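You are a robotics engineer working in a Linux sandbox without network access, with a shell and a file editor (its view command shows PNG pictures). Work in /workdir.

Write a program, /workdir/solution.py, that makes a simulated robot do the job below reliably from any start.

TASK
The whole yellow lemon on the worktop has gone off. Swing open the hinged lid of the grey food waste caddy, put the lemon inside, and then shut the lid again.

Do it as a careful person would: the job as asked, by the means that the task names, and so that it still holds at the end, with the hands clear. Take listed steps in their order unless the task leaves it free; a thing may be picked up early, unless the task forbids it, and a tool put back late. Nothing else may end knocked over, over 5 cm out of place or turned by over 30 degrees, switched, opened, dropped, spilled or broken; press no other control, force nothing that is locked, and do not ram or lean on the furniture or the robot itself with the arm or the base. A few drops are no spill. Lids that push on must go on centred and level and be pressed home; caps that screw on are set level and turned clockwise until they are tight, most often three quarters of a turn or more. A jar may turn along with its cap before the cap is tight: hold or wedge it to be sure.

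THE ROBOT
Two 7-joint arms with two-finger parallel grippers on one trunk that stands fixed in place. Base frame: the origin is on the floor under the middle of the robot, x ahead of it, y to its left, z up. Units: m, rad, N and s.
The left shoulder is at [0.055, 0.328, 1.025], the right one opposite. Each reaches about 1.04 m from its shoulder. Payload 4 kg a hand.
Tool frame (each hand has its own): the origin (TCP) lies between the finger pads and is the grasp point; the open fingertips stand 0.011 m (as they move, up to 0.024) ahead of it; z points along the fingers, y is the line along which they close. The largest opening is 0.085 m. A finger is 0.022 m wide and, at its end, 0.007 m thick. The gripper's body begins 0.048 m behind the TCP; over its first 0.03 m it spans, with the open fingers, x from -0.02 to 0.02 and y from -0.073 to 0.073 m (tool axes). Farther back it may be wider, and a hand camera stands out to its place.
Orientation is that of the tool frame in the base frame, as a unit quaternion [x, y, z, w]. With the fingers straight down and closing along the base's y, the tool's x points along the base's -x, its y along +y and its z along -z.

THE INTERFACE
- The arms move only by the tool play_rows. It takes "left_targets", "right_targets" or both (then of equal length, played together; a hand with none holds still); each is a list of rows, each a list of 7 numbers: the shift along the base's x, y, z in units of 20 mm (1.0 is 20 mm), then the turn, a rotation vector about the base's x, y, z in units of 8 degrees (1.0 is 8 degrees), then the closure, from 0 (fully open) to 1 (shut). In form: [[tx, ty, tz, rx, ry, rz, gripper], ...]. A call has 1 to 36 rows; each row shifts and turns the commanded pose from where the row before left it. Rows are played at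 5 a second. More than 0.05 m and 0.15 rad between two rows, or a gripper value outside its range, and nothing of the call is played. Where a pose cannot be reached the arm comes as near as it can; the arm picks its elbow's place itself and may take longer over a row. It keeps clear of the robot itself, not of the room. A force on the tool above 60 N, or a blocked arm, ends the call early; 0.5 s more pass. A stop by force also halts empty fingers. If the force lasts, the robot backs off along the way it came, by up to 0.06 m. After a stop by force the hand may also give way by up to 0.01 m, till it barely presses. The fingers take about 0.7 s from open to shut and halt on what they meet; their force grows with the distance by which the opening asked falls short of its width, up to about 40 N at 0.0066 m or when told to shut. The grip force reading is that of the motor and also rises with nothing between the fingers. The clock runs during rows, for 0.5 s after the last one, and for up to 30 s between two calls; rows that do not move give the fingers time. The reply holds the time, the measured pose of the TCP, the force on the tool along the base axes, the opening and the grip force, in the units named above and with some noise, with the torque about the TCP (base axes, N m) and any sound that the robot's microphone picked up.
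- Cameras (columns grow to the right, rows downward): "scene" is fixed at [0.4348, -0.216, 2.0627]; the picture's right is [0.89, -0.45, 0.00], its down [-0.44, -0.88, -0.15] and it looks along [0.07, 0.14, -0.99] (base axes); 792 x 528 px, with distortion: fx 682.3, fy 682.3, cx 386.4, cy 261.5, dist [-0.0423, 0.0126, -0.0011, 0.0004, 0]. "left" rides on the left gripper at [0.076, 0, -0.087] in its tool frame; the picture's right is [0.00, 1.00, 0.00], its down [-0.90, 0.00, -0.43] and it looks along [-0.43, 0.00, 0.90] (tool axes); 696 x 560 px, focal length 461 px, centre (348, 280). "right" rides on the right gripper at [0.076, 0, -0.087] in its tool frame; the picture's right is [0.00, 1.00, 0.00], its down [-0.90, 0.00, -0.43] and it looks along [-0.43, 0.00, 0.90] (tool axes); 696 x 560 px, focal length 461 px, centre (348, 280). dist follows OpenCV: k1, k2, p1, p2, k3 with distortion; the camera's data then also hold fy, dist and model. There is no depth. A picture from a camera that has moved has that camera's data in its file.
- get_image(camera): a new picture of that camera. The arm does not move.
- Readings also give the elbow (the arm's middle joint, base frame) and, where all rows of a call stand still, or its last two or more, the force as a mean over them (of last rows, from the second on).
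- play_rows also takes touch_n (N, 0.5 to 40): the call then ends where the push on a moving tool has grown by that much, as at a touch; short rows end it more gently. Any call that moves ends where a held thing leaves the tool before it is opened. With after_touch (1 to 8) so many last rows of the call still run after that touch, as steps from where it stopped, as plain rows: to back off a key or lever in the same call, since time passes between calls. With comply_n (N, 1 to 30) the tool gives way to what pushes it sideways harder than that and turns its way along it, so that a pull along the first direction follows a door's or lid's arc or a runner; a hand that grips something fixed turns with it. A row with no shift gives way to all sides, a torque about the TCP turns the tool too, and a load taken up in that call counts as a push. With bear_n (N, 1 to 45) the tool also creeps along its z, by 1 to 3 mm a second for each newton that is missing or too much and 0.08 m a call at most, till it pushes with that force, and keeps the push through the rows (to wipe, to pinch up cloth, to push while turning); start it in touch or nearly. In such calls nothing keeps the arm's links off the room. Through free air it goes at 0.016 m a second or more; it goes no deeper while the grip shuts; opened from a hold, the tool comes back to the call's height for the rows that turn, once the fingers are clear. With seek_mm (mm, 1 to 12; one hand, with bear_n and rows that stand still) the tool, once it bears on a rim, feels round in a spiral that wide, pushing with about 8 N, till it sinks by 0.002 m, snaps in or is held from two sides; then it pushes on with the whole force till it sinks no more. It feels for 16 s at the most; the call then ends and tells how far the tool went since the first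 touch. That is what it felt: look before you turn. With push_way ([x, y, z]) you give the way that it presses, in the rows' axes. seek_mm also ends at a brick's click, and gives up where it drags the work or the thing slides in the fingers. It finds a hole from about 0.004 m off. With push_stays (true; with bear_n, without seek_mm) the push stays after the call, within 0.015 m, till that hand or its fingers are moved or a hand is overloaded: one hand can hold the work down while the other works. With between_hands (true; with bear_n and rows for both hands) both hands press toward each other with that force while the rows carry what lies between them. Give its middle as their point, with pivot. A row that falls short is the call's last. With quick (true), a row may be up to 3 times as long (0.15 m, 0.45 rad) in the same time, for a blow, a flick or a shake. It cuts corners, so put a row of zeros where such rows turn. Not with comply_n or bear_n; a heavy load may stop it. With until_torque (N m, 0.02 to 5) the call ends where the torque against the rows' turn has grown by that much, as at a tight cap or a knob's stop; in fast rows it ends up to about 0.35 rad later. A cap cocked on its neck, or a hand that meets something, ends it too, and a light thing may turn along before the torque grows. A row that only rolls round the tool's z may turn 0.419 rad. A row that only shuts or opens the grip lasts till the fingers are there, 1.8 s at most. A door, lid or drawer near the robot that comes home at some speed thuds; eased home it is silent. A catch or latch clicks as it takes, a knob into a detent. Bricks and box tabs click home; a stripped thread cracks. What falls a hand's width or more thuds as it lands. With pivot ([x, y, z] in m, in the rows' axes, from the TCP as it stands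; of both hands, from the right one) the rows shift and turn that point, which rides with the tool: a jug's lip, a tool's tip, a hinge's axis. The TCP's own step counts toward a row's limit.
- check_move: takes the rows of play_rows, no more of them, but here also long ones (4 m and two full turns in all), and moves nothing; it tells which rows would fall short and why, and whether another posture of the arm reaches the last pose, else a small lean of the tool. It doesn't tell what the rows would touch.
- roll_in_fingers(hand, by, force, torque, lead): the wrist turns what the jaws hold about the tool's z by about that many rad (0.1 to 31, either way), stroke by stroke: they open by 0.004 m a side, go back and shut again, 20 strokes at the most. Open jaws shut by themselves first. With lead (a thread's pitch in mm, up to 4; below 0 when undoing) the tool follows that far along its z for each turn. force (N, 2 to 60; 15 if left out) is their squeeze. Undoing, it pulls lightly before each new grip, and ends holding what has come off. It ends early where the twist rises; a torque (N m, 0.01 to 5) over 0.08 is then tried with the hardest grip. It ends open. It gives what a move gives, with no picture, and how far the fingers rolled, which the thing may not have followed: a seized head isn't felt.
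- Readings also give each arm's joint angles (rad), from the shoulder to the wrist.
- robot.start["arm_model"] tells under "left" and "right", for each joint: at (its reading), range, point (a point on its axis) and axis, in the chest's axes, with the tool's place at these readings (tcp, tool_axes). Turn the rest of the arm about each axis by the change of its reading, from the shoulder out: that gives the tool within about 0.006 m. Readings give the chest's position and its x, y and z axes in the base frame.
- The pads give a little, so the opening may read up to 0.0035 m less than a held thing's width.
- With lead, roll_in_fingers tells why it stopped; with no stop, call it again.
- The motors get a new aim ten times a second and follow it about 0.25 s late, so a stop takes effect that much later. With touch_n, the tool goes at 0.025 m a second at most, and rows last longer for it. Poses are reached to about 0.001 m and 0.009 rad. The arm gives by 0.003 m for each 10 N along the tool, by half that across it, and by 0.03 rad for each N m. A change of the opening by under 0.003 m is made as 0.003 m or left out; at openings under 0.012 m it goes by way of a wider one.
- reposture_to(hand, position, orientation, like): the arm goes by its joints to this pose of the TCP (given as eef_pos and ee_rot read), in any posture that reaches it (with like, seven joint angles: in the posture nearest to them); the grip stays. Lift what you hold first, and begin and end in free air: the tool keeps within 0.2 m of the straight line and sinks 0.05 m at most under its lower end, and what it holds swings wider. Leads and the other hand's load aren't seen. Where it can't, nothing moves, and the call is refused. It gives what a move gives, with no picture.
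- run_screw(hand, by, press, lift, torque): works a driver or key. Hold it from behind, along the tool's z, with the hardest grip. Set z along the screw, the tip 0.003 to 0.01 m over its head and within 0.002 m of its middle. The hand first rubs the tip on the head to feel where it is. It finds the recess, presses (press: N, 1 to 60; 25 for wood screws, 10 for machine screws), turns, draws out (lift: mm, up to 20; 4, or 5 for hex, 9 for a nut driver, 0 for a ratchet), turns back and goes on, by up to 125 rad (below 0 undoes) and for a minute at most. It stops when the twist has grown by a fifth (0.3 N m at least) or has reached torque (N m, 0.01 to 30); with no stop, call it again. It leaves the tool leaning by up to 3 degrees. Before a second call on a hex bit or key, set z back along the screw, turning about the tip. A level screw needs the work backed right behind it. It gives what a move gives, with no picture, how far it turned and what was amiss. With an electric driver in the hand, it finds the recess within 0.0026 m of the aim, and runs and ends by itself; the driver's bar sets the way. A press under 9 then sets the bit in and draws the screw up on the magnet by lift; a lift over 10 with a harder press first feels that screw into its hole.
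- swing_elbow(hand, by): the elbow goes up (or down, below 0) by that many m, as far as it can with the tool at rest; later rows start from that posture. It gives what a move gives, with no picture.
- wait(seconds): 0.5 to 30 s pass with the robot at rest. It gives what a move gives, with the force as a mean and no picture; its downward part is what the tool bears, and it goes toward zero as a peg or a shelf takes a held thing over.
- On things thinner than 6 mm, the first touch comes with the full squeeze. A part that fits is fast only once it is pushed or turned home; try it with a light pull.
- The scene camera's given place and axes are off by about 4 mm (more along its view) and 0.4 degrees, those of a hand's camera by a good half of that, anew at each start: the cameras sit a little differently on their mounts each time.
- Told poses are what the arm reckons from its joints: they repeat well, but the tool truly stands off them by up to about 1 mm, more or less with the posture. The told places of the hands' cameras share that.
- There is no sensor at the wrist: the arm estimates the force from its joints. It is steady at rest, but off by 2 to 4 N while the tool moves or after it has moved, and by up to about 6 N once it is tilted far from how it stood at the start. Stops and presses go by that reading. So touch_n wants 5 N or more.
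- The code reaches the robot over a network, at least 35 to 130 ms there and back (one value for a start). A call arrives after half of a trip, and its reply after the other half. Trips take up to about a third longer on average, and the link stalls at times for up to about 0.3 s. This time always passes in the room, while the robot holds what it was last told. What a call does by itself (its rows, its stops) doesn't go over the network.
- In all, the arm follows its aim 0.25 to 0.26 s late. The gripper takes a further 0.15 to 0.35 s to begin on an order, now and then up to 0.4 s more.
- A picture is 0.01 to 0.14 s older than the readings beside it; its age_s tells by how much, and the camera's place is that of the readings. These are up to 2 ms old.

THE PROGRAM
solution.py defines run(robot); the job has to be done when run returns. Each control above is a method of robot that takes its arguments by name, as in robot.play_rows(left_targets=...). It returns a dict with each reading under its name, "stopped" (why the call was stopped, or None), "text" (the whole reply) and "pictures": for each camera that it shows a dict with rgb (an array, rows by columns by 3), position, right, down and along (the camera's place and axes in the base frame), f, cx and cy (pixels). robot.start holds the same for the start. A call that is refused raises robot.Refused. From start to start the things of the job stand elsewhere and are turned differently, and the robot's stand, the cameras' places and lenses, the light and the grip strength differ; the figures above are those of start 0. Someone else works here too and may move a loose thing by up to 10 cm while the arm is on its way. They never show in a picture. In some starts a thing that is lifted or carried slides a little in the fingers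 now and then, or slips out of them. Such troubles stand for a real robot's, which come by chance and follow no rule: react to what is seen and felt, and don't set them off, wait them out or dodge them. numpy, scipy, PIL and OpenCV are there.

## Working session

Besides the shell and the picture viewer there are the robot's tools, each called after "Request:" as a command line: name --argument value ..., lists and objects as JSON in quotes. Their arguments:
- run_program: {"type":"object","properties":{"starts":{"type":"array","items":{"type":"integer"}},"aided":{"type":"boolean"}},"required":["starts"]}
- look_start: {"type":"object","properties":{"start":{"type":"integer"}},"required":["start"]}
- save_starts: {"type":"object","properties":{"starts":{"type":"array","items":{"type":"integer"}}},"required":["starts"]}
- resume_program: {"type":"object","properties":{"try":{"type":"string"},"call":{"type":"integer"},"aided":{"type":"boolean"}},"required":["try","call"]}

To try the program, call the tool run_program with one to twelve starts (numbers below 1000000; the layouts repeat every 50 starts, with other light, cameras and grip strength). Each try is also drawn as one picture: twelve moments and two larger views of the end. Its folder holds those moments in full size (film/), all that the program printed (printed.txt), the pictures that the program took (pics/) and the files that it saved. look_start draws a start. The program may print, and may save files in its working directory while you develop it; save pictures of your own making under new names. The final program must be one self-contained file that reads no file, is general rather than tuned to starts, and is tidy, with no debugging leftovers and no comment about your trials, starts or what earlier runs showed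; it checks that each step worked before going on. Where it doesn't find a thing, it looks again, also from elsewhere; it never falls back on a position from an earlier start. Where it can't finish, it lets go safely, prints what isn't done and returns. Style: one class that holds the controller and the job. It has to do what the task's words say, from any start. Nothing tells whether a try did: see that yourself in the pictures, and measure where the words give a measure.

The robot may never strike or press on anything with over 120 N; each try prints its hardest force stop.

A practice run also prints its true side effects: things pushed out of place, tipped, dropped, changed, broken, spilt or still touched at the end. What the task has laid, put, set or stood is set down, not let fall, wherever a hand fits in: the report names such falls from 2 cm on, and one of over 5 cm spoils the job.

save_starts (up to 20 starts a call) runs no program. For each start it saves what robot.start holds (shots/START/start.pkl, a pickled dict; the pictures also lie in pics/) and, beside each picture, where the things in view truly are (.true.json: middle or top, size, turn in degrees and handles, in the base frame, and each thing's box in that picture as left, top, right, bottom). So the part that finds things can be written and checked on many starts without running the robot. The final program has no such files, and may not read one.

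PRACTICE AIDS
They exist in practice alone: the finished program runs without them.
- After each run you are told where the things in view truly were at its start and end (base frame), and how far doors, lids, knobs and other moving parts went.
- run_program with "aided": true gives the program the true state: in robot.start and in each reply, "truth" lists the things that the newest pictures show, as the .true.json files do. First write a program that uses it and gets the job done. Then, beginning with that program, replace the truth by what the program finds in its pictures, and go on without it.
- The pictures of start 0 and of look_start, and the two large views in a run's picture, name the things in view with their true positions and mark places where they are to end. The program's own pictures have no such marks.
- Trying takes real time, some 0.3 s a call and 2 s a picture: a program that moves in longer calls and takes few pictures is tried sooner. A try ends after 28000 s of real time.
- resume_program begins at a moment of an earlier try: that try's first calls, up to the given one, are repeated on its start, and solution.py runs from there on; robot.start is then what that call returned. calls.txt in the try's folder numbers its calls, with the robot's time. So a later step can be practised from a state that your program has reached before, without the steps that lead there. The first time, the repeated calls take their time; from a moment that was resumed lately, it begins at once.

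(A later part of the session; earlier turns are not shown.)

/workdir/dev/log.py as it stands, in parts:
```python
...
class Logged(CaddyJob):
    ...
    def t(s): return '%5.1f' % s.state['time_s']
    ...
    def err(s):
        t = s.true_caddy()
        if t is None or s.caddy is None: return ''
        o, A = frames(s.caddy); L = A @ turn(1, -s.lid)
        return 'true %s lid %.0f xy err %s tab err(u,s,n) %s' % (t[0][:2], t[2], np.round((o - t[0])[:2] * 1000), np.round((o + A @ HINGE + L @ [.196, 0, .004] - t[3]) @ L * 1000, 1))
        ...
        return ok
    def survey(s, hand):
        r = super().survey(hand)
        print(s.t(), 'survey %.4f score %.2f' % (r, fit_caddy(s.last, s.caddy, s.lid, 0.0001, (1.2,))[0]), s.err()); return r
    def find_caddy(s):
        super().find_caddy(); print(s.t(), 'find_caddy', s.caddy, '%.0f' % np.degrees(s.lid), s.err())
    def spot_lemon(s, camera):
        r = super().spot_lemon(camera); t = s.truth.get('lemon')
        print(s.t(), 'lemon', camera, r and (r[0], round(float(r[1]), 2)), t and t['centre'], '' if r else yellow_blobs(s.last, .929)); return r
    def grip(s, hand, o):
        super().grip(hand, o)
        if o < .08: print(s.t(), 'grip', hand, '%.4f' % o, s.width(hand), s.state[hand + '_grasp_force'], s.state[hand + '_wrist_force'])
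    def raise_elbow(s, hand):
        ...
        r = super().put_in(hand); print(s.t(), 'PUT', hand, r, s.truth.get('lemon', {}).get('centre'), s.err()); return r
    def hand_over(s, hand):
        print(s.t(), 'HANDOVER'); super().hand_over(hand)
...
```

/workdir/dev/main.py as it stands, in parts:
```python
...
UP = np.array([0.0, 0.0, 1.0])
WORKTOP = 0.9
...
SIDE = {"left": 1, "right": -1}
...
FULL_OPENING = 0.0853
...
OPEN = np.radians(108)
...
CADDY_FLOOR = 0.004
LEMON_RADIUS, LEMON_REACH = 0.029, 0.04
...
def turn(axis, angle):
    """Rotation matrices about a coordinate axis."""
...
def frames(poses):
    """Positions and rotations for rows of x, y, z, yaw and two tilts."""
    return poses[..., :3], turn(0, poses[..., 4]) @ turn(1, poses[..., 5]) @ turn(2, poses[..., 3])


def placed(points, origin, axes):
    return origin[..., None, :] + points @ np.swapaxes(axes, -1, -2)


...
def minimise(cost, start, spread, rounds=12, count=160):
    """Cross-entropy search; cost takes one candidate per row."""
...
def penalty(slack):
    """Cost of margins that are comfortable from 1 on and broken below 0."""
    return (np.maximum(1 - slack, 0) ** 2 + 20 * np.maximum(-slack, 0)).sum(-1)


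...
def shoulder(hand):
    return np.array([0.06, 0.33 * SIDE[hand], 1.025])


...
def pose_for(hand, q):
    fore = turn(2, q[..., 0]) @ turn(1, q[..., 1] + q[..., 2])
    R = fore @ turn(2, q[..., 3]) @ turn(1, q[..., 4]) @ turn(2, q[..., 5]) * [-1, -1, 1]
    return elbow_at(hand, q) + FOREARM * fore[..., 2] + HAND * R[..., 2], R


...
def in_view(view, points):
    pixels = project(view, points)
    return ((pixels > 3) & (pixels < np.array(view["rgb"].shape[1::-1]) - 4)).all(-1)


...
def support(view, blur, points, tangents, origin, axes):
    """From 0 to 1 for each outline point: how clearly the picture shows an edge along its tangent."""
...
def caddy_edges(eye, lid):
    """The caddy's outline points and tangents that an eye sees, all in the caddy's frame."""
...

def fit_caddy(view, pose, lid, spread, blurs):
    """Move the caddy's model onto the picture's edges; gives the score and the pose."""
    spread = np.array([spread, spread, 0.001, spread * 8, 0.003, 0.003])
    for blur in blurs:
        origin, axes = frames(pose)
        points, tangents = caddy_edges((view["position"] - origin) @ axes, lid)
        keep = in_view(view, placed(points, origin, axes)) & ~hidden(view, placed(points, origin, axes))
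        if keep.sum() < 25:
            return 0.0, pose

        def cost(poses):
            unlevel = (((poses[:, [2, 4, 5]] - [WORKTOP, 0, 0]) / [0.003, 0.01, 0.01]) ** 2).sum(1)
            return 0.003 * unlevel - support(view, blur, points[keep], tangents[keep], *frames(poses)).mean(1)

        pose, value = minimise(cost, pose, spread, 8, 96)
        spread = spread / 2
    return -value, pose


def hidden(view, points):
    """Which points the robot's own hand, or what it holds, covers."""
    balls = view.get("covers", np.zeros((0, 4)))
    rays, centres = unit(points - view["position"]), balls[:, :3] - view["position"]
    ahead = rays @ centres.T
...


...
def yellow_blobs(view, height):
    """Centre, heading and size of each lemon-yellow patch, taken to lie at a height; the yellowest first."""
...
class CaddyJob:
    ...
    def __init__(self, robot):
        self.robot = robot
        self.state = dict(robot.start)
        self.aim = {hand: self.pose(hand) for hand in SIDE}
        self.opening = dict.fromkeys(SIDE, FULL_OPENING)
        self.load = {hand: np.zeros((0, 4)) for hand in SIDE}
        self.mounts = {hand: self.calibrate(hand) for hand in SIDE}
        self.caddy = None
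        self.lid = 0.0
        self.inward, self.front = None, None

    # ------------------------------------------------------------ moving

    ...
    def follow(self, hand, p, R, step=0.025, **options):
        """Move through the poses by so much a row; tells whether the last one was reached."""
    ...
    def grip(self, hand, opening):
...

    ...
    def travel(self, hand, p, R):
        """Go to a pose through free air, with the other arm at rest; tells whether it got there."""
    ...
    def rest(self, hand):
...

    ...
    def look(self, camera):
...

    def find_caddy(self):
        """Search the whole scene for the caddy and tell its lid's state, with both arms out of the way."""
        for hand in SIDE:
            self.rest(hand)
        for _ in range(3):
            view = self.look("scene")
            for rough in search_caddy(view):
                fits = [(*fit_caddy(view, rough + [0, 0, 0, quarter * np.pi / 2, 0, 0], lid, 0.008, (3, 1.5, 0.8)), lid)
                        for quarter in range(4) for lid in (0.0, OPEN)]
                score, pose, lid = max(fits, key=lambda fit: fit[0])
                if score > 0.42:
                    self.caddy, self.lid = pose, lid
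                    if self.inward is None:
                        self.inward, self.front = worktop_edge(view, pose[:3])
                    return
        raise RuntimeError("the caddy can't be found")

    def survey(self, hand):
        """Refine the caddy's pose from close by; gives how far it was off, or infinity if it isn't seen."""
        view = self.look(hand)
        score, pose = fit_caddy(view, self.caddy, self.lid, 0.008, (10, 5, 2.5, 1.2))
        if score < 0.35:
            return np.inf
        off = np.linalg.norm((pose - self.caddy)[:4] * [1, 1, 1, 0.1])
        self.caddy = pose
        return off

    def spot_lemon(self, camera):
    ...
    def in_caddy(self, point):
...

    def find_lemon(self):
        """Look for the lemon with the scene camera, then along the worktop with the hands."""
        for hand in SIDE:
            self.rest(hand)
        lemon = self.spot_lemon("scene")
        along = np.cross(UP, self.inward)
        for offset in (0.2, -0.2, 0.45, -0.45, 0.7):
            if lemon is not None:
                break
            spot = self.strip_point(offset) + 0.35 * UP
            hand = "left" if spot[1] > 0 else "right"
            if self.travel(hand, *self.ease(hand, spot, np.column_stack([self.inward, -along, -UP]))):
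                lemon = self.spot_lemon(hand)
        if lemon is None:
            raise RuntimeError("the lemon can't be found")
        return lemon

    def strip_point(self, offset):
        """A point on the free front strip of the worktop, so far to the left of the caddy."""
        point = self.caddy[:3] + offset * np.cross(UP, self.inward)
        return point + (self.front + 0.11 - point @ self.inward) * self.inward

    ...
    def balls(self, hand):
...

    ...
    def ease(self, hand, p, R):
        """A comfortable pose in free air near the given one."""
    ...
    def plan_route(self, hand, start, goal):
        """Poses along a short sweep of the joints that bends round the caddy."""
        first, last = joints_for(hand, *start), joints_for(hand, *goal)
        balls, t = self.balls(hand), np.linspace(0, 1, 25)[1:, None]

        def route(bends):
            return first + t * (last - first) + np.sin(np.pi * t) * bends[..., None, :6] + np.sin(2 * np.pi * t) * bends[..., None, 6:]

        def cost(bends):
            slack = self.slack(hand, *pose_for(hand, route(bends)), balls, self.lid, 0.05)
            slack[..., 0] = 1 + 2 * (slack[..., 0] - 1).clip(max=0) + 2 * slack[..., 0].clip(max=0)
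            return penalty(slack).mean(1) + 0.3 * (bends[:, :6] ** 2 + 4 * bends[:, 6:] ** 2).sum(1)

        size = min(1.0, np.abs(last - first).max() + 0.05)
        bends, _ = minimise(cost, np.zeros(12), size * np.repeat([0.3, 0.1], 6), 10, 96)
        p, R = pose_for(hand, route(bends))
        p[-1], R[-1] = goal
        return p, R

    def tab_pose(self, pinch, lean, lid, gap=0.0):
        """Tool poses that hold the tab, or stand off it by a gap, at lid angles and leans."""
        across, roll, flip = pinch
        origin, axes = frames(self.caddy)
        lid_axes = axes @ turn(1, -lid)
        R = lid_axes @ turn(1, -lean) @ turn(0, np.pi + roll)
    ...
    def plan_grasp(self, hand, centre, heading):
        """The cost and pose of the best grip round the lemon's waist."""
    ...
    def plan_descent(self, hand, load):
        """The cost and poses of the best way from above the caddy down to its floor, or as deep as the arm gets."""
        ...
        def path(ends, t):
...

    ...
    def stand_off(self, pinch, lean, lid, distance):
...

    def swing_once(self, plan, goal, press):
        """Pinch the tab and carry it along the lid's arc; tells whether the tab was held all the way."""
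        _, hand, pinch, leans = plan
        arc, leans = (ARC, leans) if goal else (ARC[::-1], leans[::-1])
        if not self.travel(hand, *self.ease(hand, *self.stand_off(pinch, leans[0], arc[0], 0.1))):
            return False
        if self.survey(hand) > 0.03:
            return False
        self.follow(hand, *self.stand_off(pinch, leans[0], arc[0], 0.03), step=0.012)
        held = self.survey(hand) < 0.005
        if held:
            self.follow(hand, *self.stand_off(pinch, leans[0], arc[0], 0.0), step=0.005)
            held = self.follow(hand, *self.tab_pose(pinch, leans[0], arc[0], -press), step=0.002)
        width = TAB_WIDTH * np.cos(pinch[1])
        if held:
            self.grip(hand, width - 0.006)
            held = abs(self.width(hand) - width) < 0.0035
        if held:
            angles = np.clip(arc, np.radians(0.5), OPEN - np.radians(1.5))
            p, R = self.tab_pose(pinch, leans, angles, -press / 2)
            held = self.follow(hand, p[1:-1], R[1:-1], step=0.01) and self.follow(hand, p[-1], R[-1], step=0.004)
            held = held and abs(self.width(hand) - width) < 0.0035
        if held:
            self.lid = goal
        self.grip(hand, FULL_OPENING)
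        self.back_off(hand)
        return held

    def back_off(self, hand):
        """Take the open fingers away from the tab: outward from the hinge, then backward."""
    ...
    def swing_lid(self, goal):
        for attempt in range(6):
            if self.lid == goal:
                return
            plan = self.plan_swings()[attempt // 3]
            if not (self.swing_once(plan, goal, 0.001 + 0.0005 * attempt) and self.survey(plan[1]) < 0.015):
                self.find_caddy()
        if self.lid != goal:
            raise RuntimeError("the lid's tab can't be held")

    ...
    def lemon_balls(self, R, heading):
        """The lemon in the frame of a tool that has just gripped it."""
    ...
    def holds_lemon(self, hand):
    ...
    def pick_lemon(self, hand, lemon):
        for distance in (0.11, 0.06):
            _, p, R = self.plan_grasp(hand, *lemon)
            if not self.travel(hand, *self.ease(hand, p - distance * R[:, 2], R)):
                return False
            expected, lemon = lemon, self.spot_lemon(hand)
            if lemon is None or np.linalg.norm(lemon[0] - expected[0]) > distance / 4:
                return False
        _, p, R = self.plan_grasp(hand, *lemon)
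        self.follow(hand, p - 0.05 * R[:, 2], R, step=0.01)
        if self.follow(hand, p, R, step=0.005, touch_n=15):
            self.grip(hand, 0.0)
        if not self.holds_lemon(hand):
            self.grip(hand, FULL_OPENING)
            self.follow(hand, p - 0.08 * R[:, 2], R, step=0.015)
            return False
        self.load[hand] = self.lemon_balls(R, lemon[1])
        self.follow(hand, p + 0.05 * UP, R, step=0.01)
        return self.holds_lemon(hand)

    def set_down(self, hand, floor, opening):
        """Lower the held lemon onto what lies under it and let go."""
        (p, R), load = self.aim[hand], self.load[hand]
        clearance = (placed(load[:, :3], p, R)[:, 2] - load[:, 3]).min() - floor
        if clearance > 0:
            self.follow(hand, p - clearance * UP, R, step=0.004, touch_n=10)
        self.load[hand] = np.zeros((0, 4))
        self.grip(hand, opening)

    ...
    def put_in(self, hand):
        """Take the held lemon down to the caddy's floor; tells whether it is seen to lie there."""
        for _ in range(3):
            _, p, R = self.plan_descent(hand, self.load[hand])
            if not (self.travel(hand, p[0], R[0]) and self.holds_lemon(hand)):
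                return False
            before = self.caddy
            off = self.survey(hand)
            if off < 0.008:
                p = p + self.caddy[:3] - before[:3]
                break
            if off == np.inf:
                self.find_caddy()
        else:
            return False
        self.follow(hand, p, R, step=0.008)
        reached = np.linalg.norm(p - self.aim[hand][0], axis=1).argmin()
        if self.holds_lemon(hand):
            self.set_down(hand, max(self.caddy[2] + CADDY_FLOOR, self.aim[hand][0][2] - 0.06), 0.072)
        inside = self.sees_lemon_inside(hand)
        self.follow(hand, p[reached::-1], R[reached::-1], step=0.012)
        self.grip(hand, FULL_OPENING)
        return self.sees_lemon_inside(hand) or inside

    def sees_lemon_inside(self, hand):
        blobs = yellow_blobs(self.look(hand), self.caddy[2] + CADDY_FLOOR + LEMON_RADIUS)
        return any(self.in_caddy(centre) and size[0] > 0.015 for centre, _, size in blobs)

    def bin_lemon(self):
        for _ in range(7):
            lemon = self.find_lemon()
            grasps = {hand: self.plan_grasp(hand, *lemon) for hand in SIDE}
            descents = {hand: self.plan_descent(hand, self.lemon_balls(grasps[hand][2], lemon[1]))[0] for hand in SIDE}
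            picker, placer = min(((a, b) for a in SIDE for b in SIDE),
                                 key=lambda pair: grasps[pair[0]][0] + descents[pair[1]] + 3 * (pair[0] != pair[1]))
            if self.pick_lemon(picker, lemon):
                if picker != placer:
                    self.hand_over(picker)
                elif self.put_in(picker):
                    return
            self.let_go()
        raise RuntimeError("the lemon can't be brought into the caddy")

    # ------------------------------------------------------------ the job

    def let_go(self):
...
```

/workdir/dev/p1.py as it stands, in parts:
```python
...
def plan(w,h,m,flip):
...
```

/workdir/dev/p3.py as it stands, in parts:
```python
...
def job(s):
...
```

View /tmp/m.png

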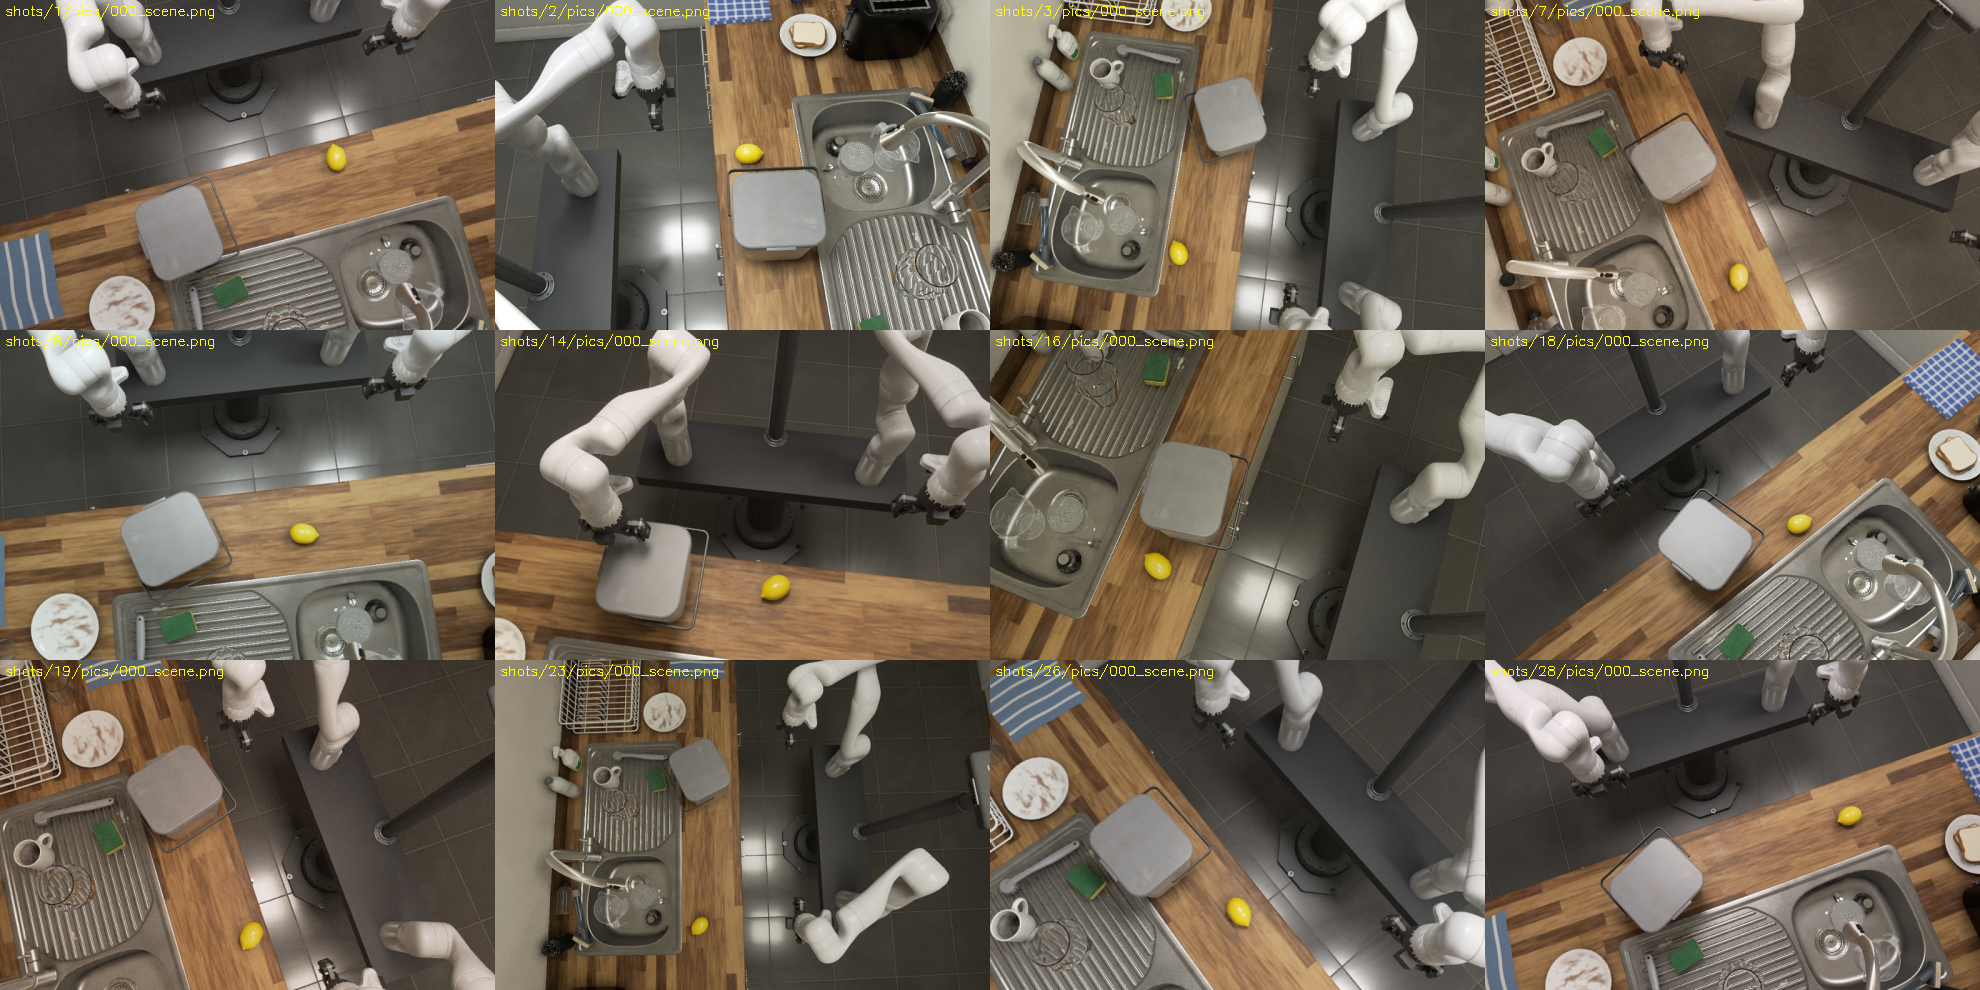

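```bash
cd /workdir && cp dev/main.py dev/main_v1.py && python3 - <<'EOF'
s=open('dev/main.py').read()
def rep(a,b,n=1):
    global s
    assert s.count(a)==n,(s.count(a),a)
    s=s.replace(a,b)
# joint fit
rep('''def fit_caddy(view, pose, lid, spread, blurs):
    """Move the caddy's model onto the picture's edges; gives the score and the pose."""
    spread = np.array([spread, spread, 0.001, spread * 8, 0.003, 0.003])
    for blur in blurs:
        origin, axes = frames(pose)
        points, tangents = caddy_edges((view["position"] - origin) @ axes, lid)
        keep = in_view(view, placed(points, origin, axes)) & ~hidden(view, placed(points, origin, axes))
        if keep.sum() < 25:
            return 0.0, pose

        def cost(poses):
            unlevel = (((poses[:, [2, 4, 5]] - [WORKTOP, 0, 0]) / [0.003, 0.01, 0.01]) ** 2).sum(1)
            return 0.003 * unlevel - support(view, blur, points[keep], tangents[keep], *frames(poses)).mean(1)

''','''def visible_edges(view, pose, lid):
    origin, axes = frames(pose)
    points, tangents = caddy_edges((view["position"] - origin) @ axes, lid)
    keep = in_view(view, placed(points, origin, axes)) & ~hidden(view, placed(points, origin, axes))
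    return points[keep], tangents[keep]


def fit_caddy(views, pose, lid, spread, blurs):
    """Move the caddy's model onto the pictures' edges; gives the score and the pose."""
    spread = np.array([spread, spread, 0.001, spread * 8, 0.003, 0.003])
    for blur in blurs:
        edges = [visible_edges(view, pose, lid) for view in views]
        if min(len(points) for points, _ in edges) < 20:
            return 0.0, pose

        def cost(poses):
            unlevel = (((poses[:, [2, 4, 5]] - [WORKTOP, 0, 0]) / [0.003, 0.01, 0.01]) ** 2).sum(1)
            seen = [support(view, blur, *edge, *frames(poses)) for view, edge in zip(views, edges)]
            return 0.003 * unlevel - np.hstack(seen).mean(1)

''')
rep('fits = [(*fit_caddy(view, rough','fits = [(*fit_caddy([view], rough')
rep('''    def survey(self, hand):
        """Refine the caddy's pose from close by; gives how far it was off, or infinity if it isn't seen."""
        view = self.look(hand)
        score, pose = fit_caddy(view, self.caddy, self.lid, 0.008, (10, 5, 2.5, 1.2))
        if score < 0.35:
            return np.inf
        off = np.linalg.norm((pose - self.caddy)[:4] * [1, 1, 1, 0.1])
        self.caddy = pose
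        return off
''','''    def survey(self, view):
        """Refine the caddy's pose from close by; gives how far it was off, or infinity if it isn't seen."""
        score, pose = max((fit_caddy([view], self.caddy, self.lid, spread, blurs)
                           for spread, blurs in ((0.008, (10, 5, 2.5, 1.2)), (0.003, (3, 1.2)))), key=lambda fit: fit[0])
        if score < 0.33:
            return np.inf
        off = np.linalg.norm((pose - self.caddy)[:4] * [1, 1, 1, 0.1])
        self.caddy = pose
        return off
''')
rep('''        if self.survey(hand) > 0.03:
            return False
        self.follow(hand, *self.stand_off(pinch, leans[0], arc[0], 0.03), step=0.012)
        held = self.survey(hand) < 0.005
        if held:
''','''        far = self.look(hand)
        if self.survey(far) > 0.03:
            return False
        self.follow(hand, *self.stand_off(pinch, leans[0], arc[0], 0.03), step=0.012)
        near = self.look(hand)
        held = self.survey(near) < 0.007
        if held:
            _, self.caddy = fit_caddy([far, near], self.caddy, self.lid, 0.002, (2.5, 1.2))
''')
rep("self.survey(plan[1]) < 0.015","self.survey(self.look(plan[1])) < 0.025")
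# route over the worktop with a load
rep('''            slack = self.slack(hand, *pose_for(hand, route(bends)), balls, self.lid, 0.05)
            slack[..., 0] = 1 + 2 * (slack[..., 0] - 1).clip(max=0) + 2 * slack[..., 0].clip(max=0)
            return penalty(slack).mean(1) + 0.3 * (bends[:, :6] ** 2 + 4 * bends[:, 6:] ** 2).sum(1)
''','''            p, R = pose_for(hand, route(bends))
            slack = self.slack(hand, p, R, balls, self.lid, 0.05)
            slack[..., 0] = 1 + 2 * (slack[..., 0] - 1).clip(max=0) + 2 * slack[..., 0].clip(max=0)
            costs = penalty(slack)
            if len(self.load[hand]):
                # A load stays low and over the middle of the free strip, where a slip does no harm.
                costs += ((p @ self.inward - self.front - 0.13) / 0.12) ** 4 + 2 * (p[..., 2] - WORKTOP)
            return costs.mean(1) + 0.3 * (bends[:, :6] ** 2 + 4 * bends[:, 6:] ** 2).sum(1)
''')
rep('''        self.load[hand] = self.lemon_balls(R, lemon[1])
''','''        self.load[hand], self.picked_at = self.lemon_balls(R, lemon[1]), (p, R)
''')
rep('''        self.inward, self.front = None, None
''','''        self.inward, self.front = None, None
        self.picked_at = None
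''')
i=s.index('    def set_down(self'); j=s.index('    def sees_lemon_inside')
s=s[:i]+'''    def clearance(self, hand, floor):
        """How high the held lemon hangs over a level."""
        load = self.load[hand]
        return (placed(load[:, :3], *self.aim[hand])[:, 2] - load[:, 3]).min() - floor

    def set_down(self, hand, floor, opening):
        """Lower the held lemon onto what lies under it and let go."""
        p, R = self.aim[hand]
        self.follow(hand, p - max(self.clearance(hand, floor), 0.001) * UP, R, step=0.004, touch_n=10)
        self.load[hand] = np.zeros((0, 4))
        self.grip(hand, opening)

    def lay_down(self, hand, p, R):
        """Put the held lemon back on the worktop, at a pose like the one that picked it up."""
        if self.travel(hand, p + 0.04 * UP, R) and self.holds_lemon(hand):
            self.set_down(hand, WORKTOP, FULL_OPENING)
            self.follow(hand, self.aim[hand][0] - 0.1 * R[:, 2], R, step=0.015)

    def hand_over(self, hand):
        """Lay the held lemon where the other arm reaches it well."""
        (other,), (p, R), balls = set(SIDE) - {hand}, self.picked_at, self.balls(hand)

        def poses(choices):
            spots = np.array([self.strip_point(offset) for offset in choices[:, 0]])
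            return spots + (p[2] - spots[:, 2:]) * UP, turn(2, choices[:, 1]) @ R

        def cost(choices):
            spots, turned = poses(choices)
            distance = np.linalg.norm((spots - shoulder(other))[:, :2], axis=1)
            return (penalty(self.slack(hand, spots + 0.04 * UP, turned, balls, self.lid, 0.04)) + 0.05 * choices[:, 1] ** 2
                    + 20 * (distance - 0.6).clip(min=0) + 100 * (0.24 - np.abs(choices[:, 0])).clip(min=0))

        offset = (p - self.caddy[:3]) @ np.cross(UP, self.inward)
        (spot,), (turned,) = poses(minimise(cost, [0.3 * np.sign(offset), 0], [0.08, 0.6], 6)[0][None])
        self.lay_down(hand, spot, turned)

    def put_in(self, hand):
        """Take the held lemon down to the caddy's floor; tells whether it is seen to lie there."""
        for _ in range(3):
            _, p, R = self.plan_descent(hand, self.load[hand])
            if not self.travel(hand, p[0], R[0]):
                return False
            before, view = self.caddy, self.look(hand)
            if not self.holds_lemon(hand):
                return self.sees_lemon_inside(view)
            off = self.survey(view)
            if off > 0.04:
                return False
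            if off > 0.008:
                continue
            p += self.caddy[:3] - before[:3]
            self.follow(hand, p, R, step=0.005, touch_n=15)
            reached = np.linalg.norm(p - self.aim[hand][0], axis=1).argmin()
            floor = self.caddy[2] + CADDY_FLOOR
            if self.holds_lemon(hand) and self.clearance(hand, floor) < 0.045:
                self.set_down(hand, floor, 0.072)
            self.follow(hand, p[reached::-1], R[reached::-1], step=0.012)
            if not self.holds_lemon(hand):
                self.grip(hand, FULL_OPENING)
                return self.sees_lemon_inside(self.look(hand))
        return False

'''+s[j:]
rep('''    def sees_lemon_inside(self, hand):
        blobs = yellow_blobs(self.look(hand), self.caddy[2] + CADDY_FLOOR + LEMON_RADIUS)
''','''    def sees_lemon_inside(self, view):
        blobs = yellow_blobs(view, self.caddy[2] + CADDY_FLOOR + LEMON_RADIUS)
''')
rep('''            if self.holds_lemon(hand):
                self.hand_over(hand)
            if self.opening''','''            if self.holds_lemon(hand):
                self.lay_down(hand, *self.picked_at)
            if self.opening''')
open('dev/main.py','w').write(s)
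EOF
grep -n "def spot_lemon" -A32 dev/main.py | head -5
```

```text
506:    def spot_lemon(self, camera):
507-        """The lemon's centre and heading if this camera shows all of it outside the caddy."""
508-        for centre, heading, (short, long) in yellow_blobs(self.look(camera), WORKTOP + LEMON_RADIUS):
509-            if 0.049 < short < 0.068 and long < 0.095 and not self.in_caddy(centre):
510-                return centre, heading
```

```bash
cd /workdir && python3 - <<'EOF'
s=open('dev/main.py').read()
def rep(a,b,n=1):
    global s
    assert s.count(a)==n,(s.count(a),a)
    s=s.replace(a,b)
rep('''    def find_caddy(self):
        """Search the whole scene for the caddy and tell its lid's state, with both arms out of the way."""
        for hand in SIDE:
            self.rest(hand)
        for _ in range(3):
            view = self.look("scene")
''','''    def overview(self):
        """A picture of the whole scene, with both arms out of the way."""
        for hand in SIDE:
            self.rest(hand)
        return self.look("scene")

    def find_caddy(self):
        """Search the whole scene for the caddy and tell its lid's state."""
        for _ in range(3):
            view = self.overview()
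''')
rep('''    def spot_lemon(self, camera):
        """The lemon's centre and heading if this camera shows all of it outside the caddy."""
        for centre, heading, (short, long) in yellow_blobs(self.look(camera), WORKTOP + LEMON_RADIUS):''','''    def spot_lemon(self, view):
        """The lemon's centre and heading if the picture shows all of it outside the caddy."""
        for centre, heading, (short, long) in yellow_blobs(view, WORKTOP + LEMON_RADIUS):''')
i=s.index('    def find_lemon(self'); j=s.index('    def strip_point')
s=s[:i]+'''    def sees_lemon_inside(self, view):
        blobs = yellow_blobs(view, self.caddy[2] + CADDY_FLOOR + LEMON_RADIUS)
        return any(self.in_caddy(centre) and size[0] > 0.012 for centre, _, size in blobs)

    def search_lemon(self):
        """Look for the lemon along the worktop with the hands' cameras."""
        along = np.cross(UP, self.inward)
        for offset in (0.2, -0.2, 0.45, -0.45, 0.7):
            spot = self.strip_point(offset) + 0.35 * UP
            hand = "left" if spot[1] > 0 else "right"
            if self.travel(hand, *self.ease(hand, spot, np.column_stack([self.inward, -along, -UP]))):
                lemon = self.spot_lemon(self.look(hand))
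                if lemon:
                    return lemon
        raise RuntimeError("the lemon can't be found")

'''+s[j:]
i=s.rindex('    def sees_lemon_inside'); j=s.index('    def bin_lemon')
s=s[:i]+s[j:]
rep('lemon, self.spot_lemon(hand)','lemon, self.spot_lemon(self.look(hand))')
rep('''            lemon = self.find_lemon()
''','''            scene = self.overview()
            if self.sees_lemon_inside(scene):
                return
            lemon = self.spot_lemon(scene) or self.search_lemon()
''')
rep('''            self.let_go()
        raise RuntimeError("the lemon''','''            self.let_go()
            self.find_caddy()
            self.swing_lid(OPEN)
        raise RuntimeError("the lemon''')
open('dev/main.py','w').write(s)

s=open('dev/log.py').read()
rep('''    def survey(s, hand):
        r = super().survey(hand)
        print(s.t(), 'survey %.4f score %.2f' % (r, fit_caddy(s.last,''','''    def survey(s, view):
        r = super().survey(view)
        print(s.t(), 'survey %.4f score %.2f' % (r, fit_caddy([s.last],''')
rep('''    def spot_lemon(s, camera):
        r = super().spot_lemon(camera); t = s.truth.get('lemon')
        print(s.t(), 'lemon', camera,''','''    def sees_lemon_inside(s, view):
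        r = super().sees_lemon_inside(view); print(s.t(), 'inside', r, s.truth.get('lemon', {}).get('centre')); return r
    def spot_lemon(s, view):
        r = super().spot_lemon(view); t = s.truth.get('lemon')
        print(s.t(), 'lemon',''')
rep("s.state[hand + '_grasp_force'], s.state[hand + '_wrist_force'])","s.state[hand + '_grasp_force'], s.state[hand + '_wrist_force'], s.err() if o > .06 and o < .07 else '')")
s=s.replace("    def hand_over(s, hand):","    def back_off(s, hand):\n        print(s.t(), 'back_off', s.state[hand + '_joint angles']); super().back_off(hand)\n    def hand_over(s, hand):")
open('dev/log.py','w').write(s)
EOF
sed -i 's/fit_caddy(e\[.view.\]/fit_caddy([e["view"]]/; s/e\[.why.\]!=.survey./e["camera"]=="scene" or e["why"]=="pick_lemon"/' dev/v3.py
cat dev/main.py dev/log.py > solution.py; python3 -m pyflakes dev/main.py 2>/dev/null; cat > dev/fake.py <<'EOF'
"""Kinematics-only dry run to catch programming errors."""
import sys,pickle; sys.path.insert(0,'/workdir/dev')
from p3 import *
j,w=job(3); j.lid=OPEN
for h in SIDE:
    g=j.plan_grasp(h,w.true_lemon,w.true_axis); j.load[h]=j.lemon_balls(g[2],w.true_axis); j.state[h+'_gripper_width']=.05
    v,p,R=j.plan_descent(h,j.load[h])
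    P,RR=j.plan_route(h,(g[1]+.05*UP,g[2]),(p[0],R[0]))
    print(h,j.front); print(np.c_[P,P@j.inward-j.front,j.slack(h,P,RR,j.balls(h),OPEN,.05)[:,0]*.05][::3])
V=pickle.load(open('runs/014_start0/views.pkl','rb'))
for e in V:
    if e['why']=='survey':
        j.caddy,j.lid=e['caddy'],e['lid']; print(j.survey(e['view']))
EOF
python3 dev/fake.py
```

```text
left 0.509
[[ 0.705  0.249  0.981  0.196  0.048]
 [ 0.674  0.233  0.985  0.165  0.052]
 [ 0.645  0.203  1.007  0.136  0.074]
 [ 0.62   0.155  1.046  0.111  0.113]
 [ 0.601  0.095  1.095  0.092  0.078]
 [ 0.587  0.027  1.139  0.078  0.049]
 [ 0.585 -0.045  1.164  0.076  0.043]
 [ 0.592 -0.12   1.166  0.083  0.046]]
right 0.509
[[ 0.682  0.232  0.974  0.173  0.038]
 [ 0.64   0.197  0.983  0.131  0.05 ]
 [ 0.602  0.15   1.017  0.093  0.084]
 [ 0.581  0.1    1.072  0.072  0.079]
 [ 0.576  0.046  1.132  0.067  0.088]
 [ 0.582 -0.016  1.177  0.073  0.052]
 [ 0.594 -0.088  1.191  0.085  0.045]
 [ 0.604 -0.168  1.177  0.095  0.065]]
0.006146287561233902
0.002587476253636202
0.011131651567145453
0.0013616590475388198
0.005432649314732
0.002454247561512935
0.0008894167555104161
0.0017870844749695387
```

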